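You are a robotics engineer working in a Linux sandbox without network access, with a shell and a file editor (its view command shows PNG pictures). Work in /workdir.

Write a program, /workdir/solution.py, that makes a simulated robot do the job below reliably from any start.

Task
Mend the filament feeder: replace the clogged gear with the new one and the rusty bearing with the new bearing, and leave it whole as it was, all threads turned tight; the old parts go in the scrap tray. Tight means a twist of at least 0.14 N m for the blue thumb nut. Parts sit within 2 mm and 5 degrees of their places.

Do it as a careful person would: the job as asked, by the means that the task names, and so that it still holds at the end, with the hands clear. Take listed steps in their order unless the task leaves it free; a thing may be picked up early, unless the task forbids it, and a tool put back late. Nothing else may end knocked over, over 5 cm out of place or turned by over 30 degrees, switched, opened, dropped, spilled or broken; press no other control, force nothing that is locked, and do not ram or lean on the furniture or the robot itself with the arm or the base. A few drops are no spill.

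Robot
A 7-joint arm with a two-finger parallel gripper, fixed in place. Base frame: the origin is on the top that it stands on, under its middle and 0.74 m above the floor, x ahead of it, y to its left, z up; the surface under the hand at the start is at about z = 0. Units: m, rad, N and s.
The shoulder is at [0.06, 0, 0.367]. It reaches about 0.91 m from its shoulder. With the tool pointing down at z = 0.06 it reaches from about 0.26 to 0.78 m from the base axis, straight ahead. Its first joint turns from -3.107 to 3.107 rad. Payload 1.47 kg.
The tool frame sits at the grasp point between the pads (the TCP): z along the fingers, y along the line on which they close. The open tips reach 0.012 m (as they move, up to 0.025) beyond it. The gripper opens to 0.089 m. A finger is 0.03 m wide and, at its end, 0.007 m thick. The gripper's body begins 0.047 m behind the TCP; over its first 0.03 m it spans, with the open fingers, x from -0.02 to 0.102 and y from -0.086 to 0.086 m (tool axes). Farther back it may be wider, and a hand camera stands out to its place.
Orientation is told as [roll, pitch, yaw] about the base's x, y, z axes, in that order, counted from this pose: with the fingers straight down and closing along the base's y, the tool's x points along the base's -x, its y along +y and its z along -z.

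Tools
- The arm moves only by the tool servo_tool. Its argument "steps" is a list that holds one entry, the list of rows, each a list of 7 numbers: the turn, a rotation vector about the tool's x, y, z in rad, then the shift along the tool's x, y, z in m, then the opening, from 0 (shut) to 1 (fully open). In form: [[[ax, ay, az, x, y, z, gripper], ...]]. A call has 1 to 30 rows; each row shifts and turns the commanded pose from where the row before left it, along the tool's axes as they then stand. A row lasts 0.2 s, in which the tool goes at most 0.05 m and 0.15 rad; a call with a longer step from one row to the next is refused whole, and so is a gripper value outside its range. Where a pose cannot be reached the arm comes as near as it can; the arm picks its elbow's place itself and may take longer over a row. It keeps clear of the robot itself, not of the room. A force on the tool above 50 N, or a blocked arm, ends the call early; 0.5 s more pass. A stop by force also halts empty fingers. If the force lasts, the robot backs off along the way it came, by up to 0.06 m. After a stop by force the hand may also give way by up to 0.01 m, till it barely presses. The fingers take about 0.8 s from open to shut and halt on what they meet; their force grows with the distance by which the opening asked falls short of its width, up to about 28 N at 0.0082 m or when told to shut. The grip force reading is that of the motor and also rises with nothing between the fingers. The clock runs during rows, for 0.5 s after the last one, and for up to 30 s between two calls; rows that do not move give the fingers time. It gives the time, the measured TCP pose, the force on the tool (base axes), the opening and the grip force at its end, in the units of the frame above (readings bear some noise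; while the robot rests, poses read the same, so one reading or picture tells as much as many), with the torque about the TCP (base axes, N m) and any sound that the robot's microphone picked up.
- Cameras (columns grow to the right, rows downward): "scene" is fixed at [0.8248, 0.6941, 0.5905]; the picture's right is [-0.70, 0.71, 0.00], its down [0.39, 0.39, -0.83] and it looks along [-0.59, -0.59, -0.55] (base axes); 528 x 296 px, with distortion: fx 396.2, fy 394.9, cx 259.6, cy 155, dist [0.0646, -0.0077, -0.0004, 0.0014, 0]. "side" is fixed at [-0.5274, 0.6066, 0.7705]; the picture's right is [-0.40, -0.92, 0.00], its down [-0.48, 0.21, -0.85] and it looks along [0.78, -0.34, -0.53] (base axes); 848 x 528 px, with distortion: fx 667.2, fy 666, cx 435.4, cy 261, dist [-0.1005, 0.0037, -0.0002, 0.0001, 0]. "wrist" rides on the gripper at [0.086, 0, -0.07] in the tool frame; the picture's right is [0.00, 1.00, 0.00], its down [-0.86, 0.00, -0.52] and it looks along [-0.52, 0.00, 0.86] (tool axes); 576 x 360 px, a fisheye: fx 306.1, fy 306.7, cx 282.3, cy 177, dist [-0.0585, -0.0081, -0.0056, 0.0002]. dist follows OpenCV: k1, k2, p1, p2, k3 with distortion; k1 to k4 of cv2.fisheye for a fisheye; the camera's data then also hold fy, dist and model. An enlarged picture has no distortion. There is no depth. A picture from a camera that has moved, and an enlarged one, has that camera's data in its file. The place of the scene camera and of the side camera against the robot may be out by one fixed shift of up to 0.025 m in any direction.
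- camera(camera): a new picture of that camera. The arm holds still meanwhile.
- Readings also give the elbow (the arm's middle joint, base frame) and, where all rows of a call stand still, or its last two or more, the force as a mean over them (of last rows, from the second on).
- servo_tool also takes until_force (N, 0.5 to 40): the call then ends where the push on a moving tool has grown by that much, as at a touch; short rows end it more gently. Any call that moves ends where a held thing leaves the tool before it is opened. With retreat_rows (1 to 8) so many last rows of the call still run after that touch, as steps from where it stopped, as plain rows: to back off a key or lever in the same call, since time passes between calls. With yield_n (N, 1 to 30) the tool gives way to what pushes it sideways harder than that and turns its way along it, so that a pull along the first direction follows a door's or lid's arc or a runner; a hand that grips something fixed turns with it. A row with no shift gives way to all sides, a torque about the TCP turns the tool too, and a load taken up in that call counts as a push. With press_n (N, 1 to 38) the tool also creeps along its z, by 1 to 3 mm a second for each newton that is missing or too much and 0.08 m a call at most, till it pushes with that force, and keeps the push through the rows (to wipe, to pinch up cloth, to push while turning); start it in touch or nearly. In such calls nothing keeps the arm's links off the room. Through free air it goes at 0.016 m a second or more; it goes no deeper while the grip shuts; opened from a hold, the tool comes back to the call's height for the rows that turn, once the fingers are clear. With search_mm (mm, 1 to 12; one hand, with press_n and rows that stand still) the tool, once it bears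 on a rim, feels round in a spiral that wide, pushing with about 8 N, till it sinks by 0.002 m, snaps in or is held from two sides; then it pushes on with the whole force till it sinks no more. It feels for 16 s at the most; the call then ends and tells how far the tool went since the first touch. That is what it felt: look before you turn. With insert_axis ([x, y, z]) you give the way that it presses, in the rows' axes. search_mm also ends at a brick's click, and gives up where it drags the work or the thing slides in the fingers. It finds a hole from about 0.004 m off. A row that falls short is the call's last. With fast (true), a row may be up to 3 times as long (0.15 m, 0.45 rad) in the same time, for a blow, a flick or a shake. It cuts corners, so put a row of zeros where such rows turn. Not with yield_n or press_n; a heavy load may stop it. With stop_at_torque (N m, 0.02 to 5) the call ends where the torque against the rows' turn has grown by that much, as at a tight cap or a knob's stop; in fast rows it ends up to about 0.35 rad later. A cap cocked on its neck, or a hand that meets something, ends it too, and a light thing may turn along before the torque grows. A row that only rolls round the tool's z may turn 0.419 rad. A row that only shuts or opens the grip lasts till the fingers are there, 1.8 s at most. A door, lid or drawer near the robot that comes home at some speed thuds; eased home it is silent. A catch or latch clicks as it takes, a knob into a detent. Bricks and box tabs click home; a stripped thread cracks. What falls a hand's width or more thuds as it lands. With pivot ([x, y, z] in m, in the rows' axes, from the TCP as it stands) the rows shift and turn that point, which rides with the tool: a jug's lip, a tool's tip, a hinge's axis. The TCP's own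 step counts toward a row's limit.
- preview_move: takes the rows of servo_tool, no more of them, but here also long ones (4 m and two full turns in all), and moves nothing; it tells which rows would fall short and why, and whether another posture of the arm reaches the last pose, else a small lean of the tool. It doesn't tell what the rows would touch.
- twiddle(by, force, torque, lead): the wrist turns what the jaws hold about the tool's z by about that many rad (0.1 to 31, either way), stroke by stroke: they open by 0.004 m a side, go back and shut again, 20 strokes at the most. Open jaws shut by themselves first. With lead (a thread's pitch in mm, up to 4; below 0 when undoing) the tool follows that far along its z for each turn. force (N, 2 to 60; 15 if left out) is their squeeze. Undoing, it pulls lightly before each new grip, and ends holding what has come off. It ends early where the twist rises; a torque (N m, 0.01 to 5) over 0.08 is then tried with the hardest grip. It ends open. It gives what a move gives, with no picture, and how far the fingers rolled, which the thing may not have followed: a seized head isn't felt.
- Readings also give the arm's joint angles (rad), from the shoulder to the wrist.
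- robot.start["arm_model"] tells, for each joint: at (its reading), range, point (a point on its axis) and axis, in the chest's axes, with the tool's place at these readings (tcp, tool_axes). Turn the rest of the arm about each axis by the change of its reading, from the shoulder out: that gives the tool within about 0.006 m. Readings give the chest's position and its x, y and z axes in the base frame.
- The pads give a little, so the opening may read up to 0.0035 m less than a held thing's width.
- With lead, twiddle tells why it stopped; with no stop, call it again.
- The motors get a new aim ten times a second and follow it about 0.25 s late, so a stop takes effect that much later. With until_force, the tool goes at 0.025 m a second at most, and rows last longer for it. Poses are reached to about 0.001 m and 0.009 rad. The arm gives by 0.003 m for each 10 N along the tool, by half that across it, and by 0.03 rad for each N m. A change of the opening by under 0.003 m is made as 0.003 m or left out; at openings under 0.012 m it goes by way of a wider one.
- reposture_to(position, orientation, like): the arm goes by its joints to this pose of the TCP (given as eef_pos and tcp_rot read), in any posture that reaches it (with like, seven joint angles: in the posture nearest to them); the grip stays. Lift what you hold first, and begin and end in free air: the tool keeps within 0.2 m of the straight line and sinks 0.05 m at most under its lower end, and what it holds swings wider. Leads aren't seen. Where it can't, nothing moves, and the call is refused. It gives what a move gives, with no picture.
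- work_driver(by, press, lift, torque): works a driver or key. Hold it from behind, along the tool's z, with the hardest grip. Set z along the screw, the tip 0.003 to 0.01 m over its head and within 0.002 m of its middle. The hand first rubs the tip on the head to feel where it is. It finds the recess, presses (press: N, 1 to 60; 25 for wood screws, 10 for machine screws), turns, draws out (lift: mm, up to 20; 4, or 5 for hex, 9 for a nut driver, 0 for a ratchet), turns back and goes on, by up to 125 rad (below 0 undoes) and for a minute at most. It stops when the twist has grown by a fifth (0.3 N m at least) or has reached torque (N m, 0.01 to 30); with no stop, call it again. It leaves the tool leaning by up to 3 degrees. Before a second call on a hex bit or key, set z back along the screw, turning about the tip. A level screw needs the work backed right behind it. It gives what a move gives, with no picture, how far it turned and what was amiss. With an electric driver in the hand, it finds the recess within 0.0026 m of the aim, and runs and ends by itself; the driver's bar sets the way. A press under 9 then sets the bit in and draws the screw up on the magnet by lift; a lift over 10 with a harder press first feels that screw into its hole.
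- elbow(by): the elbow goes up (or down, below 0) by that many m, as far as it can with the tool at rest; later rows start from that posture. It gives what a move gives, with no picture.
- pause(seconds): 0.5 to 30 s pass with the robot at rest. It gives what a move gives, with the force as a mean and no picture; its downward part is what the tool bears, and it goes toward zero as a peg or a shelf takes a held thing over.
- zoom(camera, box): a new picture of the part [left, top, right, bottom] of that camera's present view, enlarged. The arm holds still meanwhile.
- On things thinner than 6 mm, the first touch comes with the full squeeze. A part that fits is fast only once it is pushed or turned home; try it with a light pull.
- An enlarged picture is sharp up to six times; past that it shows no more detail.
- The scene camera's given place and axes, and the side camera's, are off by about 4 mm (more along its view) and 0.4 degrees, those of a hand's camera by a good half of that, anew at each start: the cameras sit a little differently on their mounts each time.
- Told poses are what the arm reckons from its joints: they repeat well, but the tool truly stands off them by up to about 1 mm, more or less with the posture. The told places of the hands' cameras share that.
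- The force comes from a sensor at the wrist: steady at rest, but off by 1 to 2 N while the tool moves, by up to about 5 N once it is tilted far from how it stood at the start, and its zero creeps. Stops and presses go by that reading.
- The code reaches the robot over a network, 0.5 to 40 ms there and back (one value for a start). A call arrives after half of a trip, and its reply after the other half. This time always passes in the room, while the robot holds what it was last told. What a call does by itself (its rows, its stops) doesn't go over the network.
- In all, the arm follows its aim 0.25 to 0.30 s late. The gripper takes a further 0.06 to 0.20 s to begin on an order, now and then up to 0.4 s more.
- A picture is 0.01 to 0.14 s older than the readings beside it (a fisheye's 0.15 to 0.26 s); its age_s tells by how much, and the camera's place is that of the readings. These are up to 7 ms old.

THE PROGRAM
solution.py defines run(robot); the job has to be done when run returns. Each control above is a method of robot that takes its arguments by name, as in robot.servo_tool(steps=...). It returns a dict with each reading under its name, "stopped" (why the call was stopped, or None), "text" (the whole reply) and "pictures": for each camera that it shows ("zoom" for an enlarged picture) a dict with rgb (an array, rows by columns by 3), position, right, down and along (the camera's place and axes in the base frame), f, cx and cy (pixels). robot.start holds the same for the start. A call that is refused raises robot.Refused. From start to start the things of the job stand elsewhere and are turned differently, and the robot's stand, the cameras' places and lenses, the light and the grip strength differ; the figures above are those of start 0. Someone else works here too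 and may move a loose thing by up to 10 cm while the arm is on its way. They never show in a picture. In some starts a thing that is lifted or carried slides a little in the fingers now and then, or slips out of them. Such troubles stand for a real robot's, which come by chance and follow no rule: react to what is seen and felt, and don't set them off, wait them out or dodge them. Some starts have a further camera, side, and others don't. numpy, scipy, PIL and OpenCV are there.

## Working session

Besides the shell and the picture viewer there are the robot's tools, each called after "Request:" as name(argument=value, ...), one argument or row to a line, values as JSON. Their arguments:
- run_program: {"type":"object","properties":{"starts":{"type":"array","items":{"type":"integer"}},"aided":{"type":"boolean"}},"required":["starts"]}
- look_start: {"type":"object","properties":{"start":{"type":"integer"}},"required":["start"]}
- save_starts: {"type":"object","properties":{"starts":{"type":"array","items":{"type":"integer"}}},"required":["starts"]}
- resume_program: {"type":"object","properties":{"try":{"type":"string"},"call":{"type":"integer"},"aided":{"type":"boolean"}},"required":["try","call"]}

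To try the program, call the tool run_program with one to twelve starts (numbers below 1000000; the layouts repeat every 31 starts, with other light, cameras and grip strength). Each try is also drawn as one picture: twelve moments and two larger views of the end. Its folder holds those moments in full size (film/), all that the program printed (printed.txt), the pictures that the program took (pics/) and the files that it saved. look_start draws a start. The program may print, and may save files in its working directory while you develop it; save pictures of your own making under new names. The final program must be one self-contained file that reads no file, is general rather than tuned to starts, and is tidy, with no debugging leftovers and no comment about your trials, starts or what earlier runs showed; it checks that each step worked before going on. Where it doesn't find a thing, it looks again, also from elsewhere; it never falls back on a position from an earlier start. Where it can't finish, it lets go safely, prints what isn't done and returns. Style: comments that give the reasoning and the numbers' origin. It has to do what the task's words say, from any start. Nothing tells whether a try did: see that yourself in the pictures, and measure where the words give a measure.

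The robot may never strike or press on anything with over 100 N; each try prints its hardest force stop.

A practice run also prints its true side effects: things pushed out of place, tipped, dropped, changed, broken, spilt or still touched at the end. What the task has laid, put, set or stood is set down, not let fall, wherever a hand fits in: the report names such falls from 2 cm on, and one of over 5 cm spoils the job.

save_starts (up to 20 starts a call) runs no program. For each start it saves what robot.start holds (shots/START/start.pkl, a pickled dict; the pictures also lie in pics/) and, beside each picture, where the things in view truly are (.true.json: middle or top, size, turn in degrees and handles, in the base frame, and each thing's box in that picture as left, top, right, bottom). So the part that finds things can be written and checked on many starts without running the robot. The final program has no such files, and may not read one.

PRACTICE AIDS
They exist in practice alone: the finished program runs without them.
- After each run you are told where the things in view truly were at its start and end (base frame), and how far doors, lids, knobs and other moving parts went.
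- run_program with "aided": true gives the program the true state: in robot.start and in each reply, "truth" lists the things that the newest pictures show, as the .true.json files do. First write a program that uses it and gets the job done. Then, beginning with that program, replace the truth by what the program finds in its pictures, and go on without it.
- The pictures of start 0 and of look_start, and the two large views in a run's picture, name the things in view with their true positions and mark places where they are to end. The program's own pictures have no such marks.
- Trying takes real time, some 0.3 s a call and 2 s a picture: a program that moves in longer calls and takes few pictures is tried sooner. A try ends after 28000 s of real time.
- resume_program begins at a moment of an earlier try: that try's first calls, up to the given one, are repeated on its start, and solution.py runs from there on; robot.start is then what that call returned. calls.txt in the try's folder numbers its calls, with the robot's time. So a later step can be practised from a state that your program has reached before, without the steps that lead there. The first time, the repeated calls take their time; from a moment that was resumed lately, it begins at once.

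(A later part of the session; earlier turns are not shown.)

```bash
cd /workdir; cat src/c_arm.py src/d_plan.py
```

```text
# ---------------------------------------------------------------------------------------------
# The arm
# ---------------------------------------------------------------------------------------------

# Link sizes as the robot's arm model gives them; both long links have a kink at the elbow.
SHOULDER = np.array([0.06, 0.0, 0.367])
UPPER_ARM, UPPER_KINK = np.hypot(0.293, 0.0525), np.arctan2(0.0525, 0.293)
FOREARM, FORE_KINK = np.hypot(0.3425, 0.0775), np.arctan2(0.0775, 0.3425)
WRIST_BACK, WRIST_ASIDE = 0.247, 0.076

FINGERS_DOWN = np.diag([1.0, -1.0, -1.0])       # tool axes with the hand camera towards +x
ZERO_ORIENTATION = np.diag([-1.0, 1.0, -1.0])   # tool axes where roll, pitch and yaw read zero
FULL_OPENING = 89 * MM
PAD_HALF_WIDTH, PAD_THICKNESS = 15 * MM, 7 * MM
HAND_BOXES = [(-22, 22, -48, 48, -75, -41), (0, 102, -15, 15, -110, -60),            # body, camera
              (-50, 50, -50, 50, -170, -75), (-125, 125, -125, 125, -300, -170)]    # wrist, joints
GIVE = 0.3 * MM             # of the arm along the fingers, for each N
PITCH_RANGE = (-0.6, 0.95)  # camera side down, then up: beyond it camera or wrist meet the table
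TRAVEL_HEIGHT = 0.145       # the fingertips then pass 28 mm over the knob


def tip_reach(opening):
    """How far the fingertips stand beyond the TCP; they move on an arc."""
    return np.interp(opening / MM, [0, 14, 22, 36, 45, 60, 89],
                     [24.2, 25.0, 25.1, 24.4, 23.5, 20.9, 12.1]) * MM


def finger_boxes(least, most):
    """The room that the fingers take up, in the tool frame, at openings from least to most."""
    tips, inner, outer = tip_reach(least) / MM, least / 2 / MM, most / 2 / MM
    boxes = []
    # Pad, finger and links: half width, thickness, and from where to where above the tips.
    for half, thick, low, high in [(15, 7, 0, 40), (9, 13, 7, 40), (10, 20, 40, 47),
                                   (10, 33, 47, 56), (10, 50, 56, 100)]:
        boxes += [(-half, half, inner, outer + thick, tips - high, tips - low),
                  (-half, half, -outer - thick, -inner, tips - high, tips - low)]
    return boxes


def bearing_of(point):
    """Azimuth and distance of a point round the shoulder's axis."""
    x, y, _ = np.transpose(point - SHOULDER)
    return np.arctan2(y, x), np.hypot(x, y)


def from_polar(azimuth, radius, z, pitch=0.0, bank=0.0, roll=0.0):
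    """A tool pose as the arm sees it: pitch points the fingers outward, and at zero roll the
    camera is on the outer side and the last joint in the middle of its range."""
    heading = turn(z=azimuth)
    lean = Rotation.from_euler("YXZ", [-pitch, -bank, -roll]).as_matrix()
    return Pose([*(SHOULDER + radius * heading[:, 0])[:2], z], heading @ lean @ FINGERS_DOWN)


def to_polar(pose):
    azimuth, radius = bearing_of(pose.p)
    lean = Rotation.from_matrix(turn(z=-azimuth) @ pose.R @ FINGERS_DOWN).as_euler("YXZ")
    return np.array([azimuth, radius, pose.p[2], *-lean])


def arm_triangle(pose):
    """With the elbow up: the wrist's place from the shoulder, how far the elbow is ahead of the
    vertical (an angle), and the angle between the two long links."""
    inward = pose.R[:, :2] @ (pose.R[:, :2].T @ ((SHOULDER - pose.p) * [1, 1, 0]))
    wrist = pose.at([0, 0, -WRIST_BACK]) + WRIST_ASIDE * inward / length(inward) - SHOULDER
    span = length(wrist)
    at_shoulder, at_elbow = np.arccos(np.clip(
        [(UPPER_ARM ** 2 + span ** 2 - FOREARM ** 2) / (2 * UPPER_ARM * span),
         (UPPER_ARM ** 2 + FOREARM ** 2 - span ** 2) / (2 * UPPER_ARM * FOREARM)], -1, 1))
    return wrist, np.arctan2(length(wrist[:2]), wrist[2]) - at_shoulder, at_elbow


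def strain(pose):
    """A cost for how ill a pose suits the arm; infinite where it is out of reach."""
    wrist, ahead, _ = arm_triangle(pose)
    pitch, bank, roll = to_polar(pose)[3:]
    stretched = length(wrist) > UPPER_ARM + FOREARM - 10 * MM
    folded = length(wrist[:2]) < 0.14       # the elbow's range ends at 0.134
    behind = -UPPER_ARM * np.sin(ahead)     # a wall may stand close behind the shoulder
    if stretched or folded or behind > 0.125 or abs(roll) > 2.3:
        return np.inf
    return 0.03 * roll ** 2 + 0.3 * pitch ** 2 + 0.6 * bank ** 2 + 10 * max(0, behind - 0.04)


class Grip(Pose):
    """How a thing sits in the hand: its pose in the tool frame, centred between the pads."""

    def __init__(self, kind, pose):
        super().__init__(pose.p * [1, 0, 1], pose.R)
        self.kind = kind
        self.by_faces = abs(self.R[1, 2]) > 0.7
        self.width = kind.height if self.by_faces else kind.width
        self.lean = np.arctan2(self.R[0, 2], -self.R[2, 2])     # of its top, towards the camera

    def contact(self):
        """How much of the thing's side the pads cover."""
        if self.by_faces:
            line = np.array([0, 0, self.kind.width])
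        else:
            line = self.R[:, 2] * self.kind.height
        x, _, z = (self.p + np.outer(np.linspace(-0.5, 0.5, 30), line)).T
        return np.mean((abs(x) < PAD_HALF_WIDTH) & (z < tip_reach(self.width))) * length(line)

    def fit_to_mount(self):
        """Whether a part can go on its post as it is held: straight, in the pads' middle, and
        with its foot no higher than the fingertips."""
        x, _, foot = self.at([0, 0, -self.kind.height / 2])
        return (self.R[2, 2] < -np.cos(0.1) and abs(x) < 3.5 * MM and self.contact() > 4 * MM
                and foot > tip_reach(self.width) - 1.5 * MM)

    def way_down(self):
        """The hand's pitch that sets the thing down, and a cost for what is left to do.

        A thing let go within 25 degrees of upright settles flat. One that is too far over is set
        on its rim, as is one held by its faces, and the next grip stands it up.
        """
        if self.by_faces:
            return 0.0, 1.3
        lean = wrap(self.lean, np.pi if self.kind.either_way_up else 2 * np.pi)
        pitch = np.clip(lean, *PITCH_RANGE)
        if abs(lean - pitch) < 0.45:
            return pitch, 2 * abs(lean - pitch) + 0.3 * pitch ** 2
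        lean -= np.sign(lean) * np.pi / 2
        pitch = np.clip(lean, *PITCH_RANGE)
        return pitch, 2.5 + 4 * abs(lean - pitch)


class Arm:
    """Moves the tool and keeps the commanded pose, from which the robot's rows count."""

    def __init__(self, robot):
        self.robot = robot
        self.reading = robot.start
        self.pose = self.measured
        self.opening = FULL_OPENING     # as asked for; zero while it holds something
        self.sounds = []
        self.held = None                # the thing in the fingers ...
        self.grip = None                # ... and how it sits there

    @property
    def measured(self):
        orientation = Rotation.from_euler("xyz", self.reading["tcp_rot"]).as_matrix()
        return Pose(self.reading["eef_pos"], orientation @ ZERO_ORIENTATION)

    def spans(self, width):
        """Whether the fingers stand as they do on a thing that wide; the pads give by 3.5 mm."""
        return -3.5 * MM < self.reading["opening"] - width < 1.5 * MM

    def row_to(self, goal):
        """The next row. The robot reads four decimals; what that cuts off goes into the row after."""
        row = np.r_[rotvec(self.pose.R.T @ goal.R), self.pose.local(goal.p)].round(4)
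        self.pose = self.pose.moved(*row[3:]).turned(*row[:3])
        return [*row.tolist(), float(self.opening / FULL_OPENING)]

    def follow(self, path, **options):
        """Go through the poses, one to a row. Tells whether a touch or twist ended it early."""
        for first in range(0, len(path), 30):
            start = self.pose.p
            rows = [self.row_to(pose) for pose in path[first:first + 30]]
            self.reading = self.robot.servo_tool(steps=[rows], **options)
            self.sounds.append(self.reading.get("heard"))
            stopped, short = self.reading["stopped"], "out of reach" in self.reading["text"]
            if stopped and "as was asked" in stopped:       # it halts on the rows' line
                way = (self.pose.p - start) / max(length(self.pose.p - start), 1e-9)
                self.pose = Pose(start + way * (way @ (self.measured.p - start)), self.pose.R)
            elif stopped or short:
                self.pose = self.measured
            if self.held and not self.spans(self.grip.width):
                lost, self.held = self.held, None
                lost.pose = (self.pose @ self.grip).at_height(lost.kind.height / 2)
                lost.fitted, lost.fallen = False, True
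                raise Retry(f"the {lost.kind.name} left the fingers")
            if short:
                raise OutOfReach("the arm falls short")
            if stopped and ("limit" in stopped or "blocked" in stopped):
                raise Retry("the hand has met something")
            if stopped:
                return True
        return False

    def move(self, goal, step=0.02, **options):
        """Go straight to the goal by steps of at most that length, each of 0.2 s."""
        start = self.pose
        shift, twist = goal.p - start.p, rotvec(start.R.T @ goal.R)
        count = int(max(length(shift) / step, length(twist) / 0.14)) + 1
        return self.follow([Pose(start.p + shift * share, start.R @ turn(*twist * share))
                            for share in np.arange(1, count + 1) / count], **options)

    def feel(self, distance, force, step=1 * MM):
        """Go along the fingers till they meet that force. Tells whether they did.

        A stop acts a row late, and the arm is stiff by 3 N for each mm: hence the short rows.
        """
        return self.move(self.pose.moved(z=distance), step, until_force=force)

    def feel_round(self):
        """From a touch, rub round with 8 N in a spiral up to 4 mm wide, till the held thing sinks
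        or is held from the side. The turns lie 1 mm apart, which the chamfers bridge."""
        touch, middle = self.measured.p[2], self.pose.moved(z=8 * GIVE)
        for turns in np.sqrt(np.arange(64)) / 2:
            self.follow([middle.moved(*turn(z=2 * np.pi * turns)[:, 0] * turns * MM)])
            place = self.measured.p
            if place[2] < touch - 1.3 * MM or length((place - self.pose.p)[:2]) > 3 * MM:
                break
        self.follow([Pose(self.measured.p, middle.R)])

    def lower(self, goal, step=4 * MM):
        """Go to a pose that should be free, ready to stop, and take up the joints' play there."""
        if self.move(goal, step, until_force=5):
            raise Retry("something is in the way of the hand")
        self.rest()
        for _ in range(4):
            error = goal.p - self.measured.p
            if length(error) > 6 * MM:
                raise Retry("the arm is off its course")
            if length(error) > 0.5 * MM:    # a full correction would overshoot
                self.follow([Pose(self.pose.p + 0.6 * error, goal.R)] * 2)

    def rest(self):
        """Stand for 0.7 s: the arm catches up, and the next picture is not an older one."""
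        self.follow([self.pose])

    def rise(self):
        """Draw back along the fingers, then go straight up to the height of travel."""
        if self.pose.p[2] > TRAVEL_HEIGHT - 2 * MM:
            return
        if self.pose.tilt > 0.05:
            self.move(self.pose.moved(z=-30 * MM), 6 * MM)
        self.move(self.pose.at_height(TRAVEL_HEIGHT), 10 * MM if self.held else 20 * MM)
        # Where the robot has shifted its aim by itself in a contact, that shows in free air.
        if length(self.measured.p - self.pose.p) > 2 * MM:
            self.rest()
            self.pose = Pose(self.measured.p, self.pose.R)

    def travel(self, goal):
        """Go over everything to a pose at the height of travel or above, in an arc round the
        shoulder, so that the arm neither folds up nor rolls the wrist towards its limit."""
        self.rise()
        if abs(self.reading["joint angles"][2]) > 0.6:      # the elbow has crept off to one side
            azimuth, radius = bearing_of(self.pose.p)
            self.unfold(azimuth, min(radius, 0.66), max(self.pose.p[2], 0.16))
        start, end = to_polar(self.pose), to_polar(goal.at_height(max(goal.p[2], TRAVEL_HEIGHT)))

        def path(count):
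            return [from_polar(*point) for point in np.linspace(start, end, count + 1)]

        probe, step = path(10), 0.015 if self.held else 0.03    # what slips at speed rolls far
        tenth = max(max(length(b.p - a.p) / step, length(rotvec(a.R.T @ b.R)) / 0.14)
                    for a, b in zip(probe, probe[1:]))
        poses = path(int(10 * tenth) + 1)
        self.follow(poses[1:] + poses[-1:] * 2)

    def unfold(self, azimuth, radius, z):
        """Take up the elbow-up posture, fingers down and camera outward, from any other."""
        goal = from_polar(azimuth, radius, z)
        self.move(self.pose.at_height(max(self.pose.p[2], z)))
        _, ahead, at_elbow = arm_triangle(goal)
        shoulder, elbow = ahead - UPPER_KINK, np.pi - at_elbow + UPPER_KINK + FORE_KINK
        joints = np.array([azimuth, shoulder, 0, elbow, 0, np.pi - shoulder - elbow, 0])
        self.reading = self.robot.reposture_to(
            position=goal.p.tolist(), orientation=[0, 0, float(wrap(azimuth + np.pi))],
            like=joints.tolist())
        self.pose = self.measured if self.reading["stopped"] else goal
        self.rest()

    def roll(self, angle, advance=0.0, step=0.41, **options):
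        """Turn about the fingers' line and advance along it, as on a thread."""
        count = int(abs(angle) / step) + 1
        return self.follow([self.pose.moved(z=advance * share).turned(z=angle * share)
                            for share in np.arange(1, count + 1) / count], **options)

    def wiggle(self, advance):
        """Twist the held thing to and fro while it advances: the friction of a tight fit then
        acts mostly round the post, and little of it is left for the pads to pull or push against.

        At more than 0.2 rad a pad that holds the bearing would meet the gear.
        """
        bore = self.pose.moved(x=self.grip.p[0])
        angles = [0.2, 0.2, -0.2, -0.2] * 7 + [0, 0]
        self.follow([bore.turned(z=angle).moved(x=-self.grip.p[0], z=advance * (row + 1) / 30)
                     for row, angle in enumerate(angles)])

    def open(self, opening):
        self.held = None
        opening = min(opening, FULL_OPENING)
        if opening != self.opening:
            self.opening = opening
            self.rest()

    def shut_on(self, width):
        """Shut with the whole force. Tells whether a thing of that width is in the fingers."""
        self.opening = 0.0
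        self.rest()
        if not self.spans(width):       # the gripper is late now and then
            self.follow([self.pose] * 3)
        return self.spans(width)

    def hold(self, thing, pose):
        """Note that the fingers have shut on a thing at that pose."""
        self.held, self.grip = thing, Grip(thing.kind, self.measured.inverse() @ pose)

    @property
    def twist(self):
        return self.reading["moment"][2]


# ---------------------------------------------------------------------------------------------
# Where there is room, and how to grip
# ---------------------------------------------------------------------------------------------

class Option(NamedTuple):
    """A pose for the hand, with the fingers' opening on the thing and clear of it."""
    cost: float
    pose: Pose
    width: float
    opening: float


class Scene:
    """What is known of the bench: the feeder, the things of the job, and where the table is bare."""
    CELL, CELLS = 5 * MM, 200

    def __init__(self, feeder, things):
        self.feeder, self.things = feeder, things
        self.corner = feeder.p[:2] - self.CELL * self.CELLS / 2
        indices = np.indices((self.CELLS, self.CELLS)).reshape(2, -1).T
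        self.cells = np.c_[self.corner + indices * self.CELL, np.zeros(len(indices))]
        self.bare = np.zeros(len(indices), bool)
        for thing in things:
            if thing.fitted:
                thing.pose = self.seat(thing)

    def seat(self, part):
        return self.feeder.moved(x=part.seat_x, z=FOOT_HEIGHT[part.kind] + part.kind.height / 2)

    def indices(self, points):
        steps = ((points[..., :2] - self.corner) / self.CELL).round()
        return np.clip(steps, 0, self.CELLS - 1).astype(np.int32)

    def cell(self, point):
        return self.indices(point) @ [self.CELLS, 1]

    def depth(self, region):
        """How far each cell lies inside a region."""
        return ndimage.distance_transform_edt(region.reshape(self.CELLS, -1)).ravel() * self.CELL

    def footprint(self, bodies):
        """The cells under bodies, each given by points on it."""
        covered = np.zeros((self.CELLS, self.CELLS), np.uint8)
        for body in bodies:
            cv2.fillConvexPoly(covered, cv2.convexHull(self.indices(body)[:, ::-1].copy()), 1)
        return covered.ravel() > 0

    def put(self, thing, pose):
        """Note where a loose thing stands."""
        thing.pose, thing.fitted = pose, False
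        self.bare &= ~self.footprint([pose.at(thing.kind.body)])

    def update(self, view):
        """Map the table from a view; what it cannot see stays as it was. Looks flatter than 35
        degrees hide too much behind each thing to count."""
        steep = np.flatnonzero(length((self.cells - view.pose.p)[:, :2]) < 1.4 * view.pose.p[2])
        table = ndimage.binary_erosion(view.mask(TABLE), border_value=1)
        self.bare[steep] &= ~view.sees(self.cells[steep], margin=6 * MM)
        self.bare[steep] |= view.sample(table, self.cells[steep])
        # Blue specks, as in the leaflet's print, are not table: ask for 25 square cm in one piece.
        pieces = ndimage.label(self.bare.reshape(self.CELLS, -1))[0].ravel()
        self.bare &= np.bincount(pieces)[pieces] * self.CELL ** 2 > 0.0025

    def standing(self):
        """The things whose place is known: fitted, or where no view has shown bare table since."""
        return [thing for thing in self.things if thing.fitted or (thing.pose and self.bare[
            self.cell((thing.pose.at(thing.kind.body) + thing.pose.p) / 2)].mean() < 0.5)]

    def may_lie_at(self, point, kind, view):
        """Whether something that a view shows there is within reach and on the bench, the feeder
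        or the tray. The leaflet pictures every part, and the hand must not go there for them."""
        distance = length((point - self.feeder.p)[:2])
        if distance > 0.47 or not 0.14 < bearing_of(point)[1] < 0.85 or not -0.03 < point[2] < 0.12:
            return False
        trays = [thing.pose for thing in self.things if thing.kind is TRAY and thing.pose]
        round_it = point + circle(kind.length / 2 + 15 * MM)
        return (distance < 0.08 + kind.length / 2
                or any(TRAY.solid.clearance(tray, point * [[1, 1, 0]]) < 10 * MM for tray in trays)
                or view.share(BENCH, round_it) > 0.5)

    def obstacles(self, near, but):
        """Points on what stands round a place: on known things, and on whatever else is not table.

        The height of the latter is not known. It is taken to rise from its edge like the leaflet.
        """
        bodies = [self.feeder.at(FEEDER.tops(3 * MM)), ROBOT_PLATE.tops(8 * MM)]
        bodies += [thing.pose.at(thing.kind.body) for thing in self.standing()
                   if thing is not but and (thing.kind is not but.kind or length(thing.pose.p - near) > 10 * MM)]
        known = self.footprint(bodies + [but.pose.at(but.kind.body)])
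        unknown = ~self.bare & (self.depth(~known) > 10 * MM)
        other = (self.cells + np.outer(15 * MM + 1.5 * self.depth(unknown), UP))[unknown]
        return [points[length((points - near)[:, :2]) < 0.3] for points in (np.vstack(bodies), other)]

    def choose(self, options, thing, near):
        """The best option for the hand round a thing, with the room that the hand has there and
        the arm's strain added to its cost."""
        known, other = self.obstacles(near, thing)
        best_cost, best = np.inf, None
        for option in sorted(options, key=lambda option: option.cost):
            cost, pose, width, opening = option
            if cost >= best_cost:
                break
            cost += max(strain(pose), strain(pose.moved(z=-RUN_UP).at_height(TRAVEL_HEIGHT)))
            if cost >= best_cost:
                continue
            hand = Solid(HAND_BOXES + finger_boxes(width, opening))
            lowest = pose.at(fingertips(width, opening))[:, 2].min()
            room = hand.clearance(pose, known[known[:, 2] > lowest - 0.5 * MM]) / MM
            if room < 0.5:
                continue
            cost += 0.1 * max(0, 6 - room) + 0.3 * max(0, 2 - room)
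            cost += 0.03 * np.clip(8 - hand.clearance(pose, other) / MM, 0, 25)
            if cost < best_cost:
                best_cost, best = cost, option
        if best is None:
            raise Retry(f"the hand has no room for the {thing.kind.name}")
        return best


RUN_UP = 35 * MM            # the last stretch to a grip or a set-down runs along the fingers
TIP_GAP = 1.5 * MM          # between the fingertips and what a gripped thing stands on


def fingertips(width, opening):
    """The outer corners of the fingertips, as far out and down as they come while they shut."""
    return np.array(list(itertools.product([-1, 1], [-1, 1], [1]))) * [
        PAD_HALF_WIDTH, opening / 2 + PAD_THICKNESS, tip_reach(width)]


def grip_axes(kind, pose):
    """The hand's orientations that close across a thing's width or on its faces."""
    if kind.round and pose.tilt > 0.01:     # start with a level line of closing
        pose = pose.turned(z=np.arctan2(pose.R[2, 1], pose.R[2, 0]))
    closings = [turn(z=spin) for spin in np.radians(range(0, 360, 10 if kind.round else 180))]
    closings += [turn(x=np.pi / 2), turn(x=-np.pi / 2)]
    for closing, lean in itertools.product(closings, np.radians(range(-180, 180, 5))):
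        axes = pose.R @ closing @ FINGERS_DOWN @ turn(y=lean)
        pitch, bank = np.arcsin(np.clip(axes[2, :2], -1, 1))
        if axes[2, 2] < -0.5 and abs(bank) < 0.53 and abs(pitch - np.clip(pitch, *PITCH_RANGE)) < 0.02:
            yield axes


def grips(kind, pose):
    """All ways to take a thing.

    A grip straight along the bore costs nothing. Any other costs 1 or more, as the thing must
    then be put down and taken anew; it serves for things that are far, hemmed in or fallen over.
    """
    floor = max(0.0, pose.at(kind.body)[:, 2].min())
    for axes in grip_axes(kind, pose):
        centred = Grip(kind, Pose([0, 0, 0], axes.T @ pose.R))
        width, to_do = centred.width, centred.way_down()[1]
        # The larger gap keeps the fingertips over the feeder's stand, 5 mm high.
        for x, margin, gap in itertools.product((0, -10 * MM, 10 * MM), (7 * MM, 2.5 * MM),
                                                (TIP_GAP, 5.8 * MM)):
            drop = (fingertips(width, width + 2 * margin) @ axes[2]).min()
            z = (pose.p[2] - x * axes[2, 0] + drop - floor - gap) / axes[2, 2]
            if centred.tilt < 0.01:
                z = max(z, tip_reach(width) + TIP_GAP - kind.height / 2)
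            grip = Grip(kind, Pose([x, 0, z], centred.R))
            contact = grip.contact()
            if contact < 2.9 * MM:
                continue
            cost = 0.08 * max(0, 7 - contact / MM) + (margin < 5 * MM) * (0.3 + 0.5 * pose.tilt)
            if centred.tilt > 0.01 or not grip.fit_to_mount():
                cost += 1 + to_do + 30 * abs(x)
            yield Option(cost, Pose(pose.p - axes @ grip.p, axes), width, width + 2 * margin)


def set_downs(grip, pitch, spots, floor):
    """All ways to bring the held thing down on one of the (cost, place) spots."""
    opening = grip.width + 10 * MM
    low_points = np.vstack([grip.at(grip.kind.body), fingertips(grip.width, opening)])
    for heading in np.radians(range(0, 360, 15)):
        axes = turn(z=heading) @ FINGERS_DOWN @ turn(y=pitch)
        z = floor - (low_points @ axes[2]).min()
        for cost, spot in spots:
            yield Option(cost, Pose(spot - axes @ grip.p, axes).at_height(z), grip.width, opening)
```

```bash
cd /workdir; cat src/e_eyes.py
```

```text
# ---------------------------------------------------------------------------------------------
# Looking
# ---------------------------------------------------------------------------------------------

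class Eyes:
    """Carries the hand camera about to find and measure things."""

    def __init__(self, robot, arm):
        self.robot, self.arm = robot, arm
        self.scene = None
        self.mount = np.zeros(6)
        self.lens = Camera(robot.start["pictures"]["wrist"])
        self.lens_on_tool = arm.measured.inverse() @ self.lens.told

    def screens(self, but=None):
        """The solids on the bench that may hide something."""
        if self.scene is None:
            return []
        return [(FEEDER, self.scene.feeder), (ROBOT_PLATE, BASE)] + [
            (thing.kind.solid, thing.pose) for thing in self.scene.standing()
            if thing not in (but, self.arm.held)]

    def view(self, box=None, subject=None):
        """The hand camera's whole picture, or a part of it enlarged."""
        if box is None:
            picture = self.robot.camera(camera="wrist")["pictures"]["wrist"]
        else:
            picture = self.robot.zoom(camera="wrist", box=box)["pictures"]["zoom"]
        arm, gap = self.arm, self.arm.reading["opening"]
        fingers = Solid(np.array(finger_boxes(gap, gap)) + [-2, 2] * 3)     # 2 mm to spare all round
        screens = self.screens(subject) + [(fingers, arm.measured)]
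        if arm.held not in (None, subject):
            screens.append((arm.held.kind.solid, arm.measured @ arm.grip))
        view = View(picture, screens)
        view.correct(self.mount)
        return view

    def zoom(self, point, radius, subject=None):
        self.lens.pose = self.arm.measured @ self.lens_on_tool
        return self.view(self.lens.box_round(point, radius), subject)

    def go(self, pose):
        """Go to a pose to look from, with empty fingers out of the view."""
        self.arm.rise()
        if not self.arm.held:
            self.arm.open(FULL_OPENING)
        self.arm.travel(pose)

    def feeder_from_afar(self):
        """The feeder's rough pose from the fixed cameras. The hand moves aside if it hides it."""
        start = to_polar(self.arm.pose)
        for aside in ([0, 0, 0], [0, 0.12, 0.05], [0.2, 0, 0.1], [-0.2, 0, 0.1]):
            if any(aside):
                self.arm.move(Pose(from_polar(*start[:3] + aside).p, self.arm.pose.R))
            for name in sorted(set(self.robot.start["pictures"]) - {"wrist"}):
                whole = View(self.robot.camera(camera=name)["pictures"][name])
                _, pose = find_feeder(whole)
                if pose is None:
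                    continue
                box = whole.box_round(pose.at([0, 0, PLATE_TOP]), 0.12)
                score, pose = find_feeder(View(self.robot.zoom(camera=name, box=box)["pictures"]["zoom"]))
                if score > FEEDER_SCORE:
                    return pose
        raise Retry("the feeder is not to be seen")

    def measure_feeder(self):
        """The feeder's exact pose; the same pictures tell how the hand camera sits."""
        rough = self.feeder_from_afar()
        azimuth, radius = bearing_of(rough.p)
        # Between these distances the elbow stays over the shoulder, clear of a wall behind it.
        self.arm.unfold(azimuth, np.clip(radius + 0.03, 0.42, 0.55), 0.38)
        score, rough = find_feeder(self.zoom(rough.at([0, 0, PLATE_TOP]), 0.12))
        if score < FEEDER_SCORE:
            raise Retry("the feeder is not under the hand")
        azimuth, radius = bearing_of(rough.p)
        views = []
        for z, roll, sideways in [(0.21, -1.1, 0), (0.145, -2.2, 0.025), (0.145, -1.1, -0.025),
                                  (0.145, 0, 0.035), (0.145, 0, -0.035), (0.145, 1.1, 0.025),
                                  (0.145, 2.2, -0.025)]:
            self.go(from_polar(azimuth, max(radius, z + 0.12), z, roll=roll).moved(y=sideways))
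            views.append(self.zoom(rough.at([0, 0, POST_TOP]), 0.06))
        feeder, self.mount, misfit = calibrate(views, rough)
        if misfit > 0.4 * MM:
            raise Retry("the pictures of the feeder do not agree")
        return feeder

    def viewpoints(self, point, subject):
        """Poses that put the camera on four sides of a point, those with a free view first."""
        azimuth, radius = bearing_of(point)
        pitch = 0.35 if radius > 0.66 else 0.0      # far out, the fingers cannot point straight down
        z = TRAVEL_HEIGHT + max(0.0, point[2] - 0.05)
        poses = [from_polar(azimuth, np.clip(radius, 0.27, 0.72), z, pitch, roll=roll)
                 for roll in (-0.6, 0.6, 1.9, -1.9)]
        round_it = point + circle(12 * MM)

        def hidden(pose):
            eye = pose.at(self.lens_on_tool.p)
            return max(solid.hides(place, eye, round_it).mean().round(1)
                       for solid, place in self.screens(subject))

        return sorted(poses, key=hidden)

    def overviews(self):
        """Goes to poses high over the bench, one after the other, and maps the table from each."""
        azimuth, _ = bearing_of(self.scene.feeder.p)
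        for radius, pitch, roll in [(0.62, 0.25, 0), (0.40, 0, 0), (0.5, 0, -1.5), (0.5, 0, 1.5)]:
            self.go(from_polar(azimuth, radius, 0.35, pitch, roll=roll))
            self.scene.update(self.view())
            yield

    def tiles(self):
        """The present view in six overlapping parts, each enlarged three times."""
        width, height = self.lens.size
        side = int(width / 3)
        return [self.view([left, top, left + side, top + side])
                for top in (0, int(0.38 * height))
                for left in (int(share * width) for share in (0.06, 0.333, 0.606))]

    def sightings(self, thing, views):
        """Places where the views show something like the thing, the likeliest first."""
        kind, found = thing.kind, []
        for view in views:
            for outline in view.outlines(kind, self.scene.feeder.at([0, 0, kind.height / 2]), 0.5):
                if outline.cut.mean() > 0.7:
                    continue
                pose, misfit = locate(kind, [outline])
                if misfit < 2 * kind.tolerance and self.scene.may_lie_at(pose.p, kind, view):
                    found.append((misfit, outline.place))   # one view tells its distance badly
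        known = [other.pose.p for other in self.scene.things
                 if other.kind is kind and other is not thing and other.fitted]
        for _, place in sorted(found, key=lambda sighting: sighting[0]):
            if all(length((place - other)[:2]) > 25 * MM for other in known):
                known.append(place)
                yield place

    def places_to_try(self, thing):
        """Where the thing was; then what shows round there, all over the bench, and at last from
        close by round the feeder and the tray, which hide the most."""
        def round_about(point):
            for pose in self.viewpoints(point, thing):
                self.go(pose)
                yield from self.sightings(thing, [self.zoom(point, 0.14, thing)])

        if thing.pose is not None:
            yield thing.pose.p
            yield from round_about(thing.pose.p)
        for _ in self.overviews():
            yield from self.sightings(thing, self.tiles())
        yield from round_about(self.scene.feeder.at([0, 0, POST_TOP]))
        for other in self.scene.things:
            if other.kind is TRAY and other is not thing and other.pose is not None:
                yield from round_about(other.pose.p)

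    def measure(self, thing, place):
        """The thing's pose from two views of a place, or None if it is not there."""
        kind, outlines = thing.kind, []
        for count, viewpoint in enumerate(self.viewpoints(place, thing)):
            if count == 2 and not outlines:
                break
            self.go(viewpoint)
            self.scene.update(self.view())
            view = self.zoom(place, kind.length / 2 + 35 * MM, thing)
            for newest in view.outlines(kind, place, 35 * MM)[:1]:
                fits = [locate(kind, [earlier, newest]) for earlier in outlines]
                outlines.append(newest)
                for pose, misfit in sorted(fits, key=lambda result: result[1]):
                    if misfit < kind.tolerance and self.scene.may_lie_at(pose.p, kind, view):
                        return top_up(thing, pose, [outline.view for outline in outlines])
        return None

    def find(self, thing):
        for place in self.places_to_try(thing):
            pose = self.measure(thing, place)
            if pose is not None:
                self.scene.put(thing, pose)
                return
        raise GiveUp(f"the {thing.kind.name} is nowhere to be seen")

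    def still_there(self, thing):
        """A last look before the fingers go down round a thing; a hidden one is taken on trust."""
        view = self.zoom(thing.pose.p, thing.kind.length / 2 + 15 * MM, thing)
        if view.sees(thing.pose.at(thing.kind.body)).mean() < 0.6:
            return True
        return any(np.median(np.abs(outline.misfit(thing.kind, thing.pose))) < 1.5
                   for outline in view.outlines(thing.kind, thing.pose.p, 30 * MM))
```

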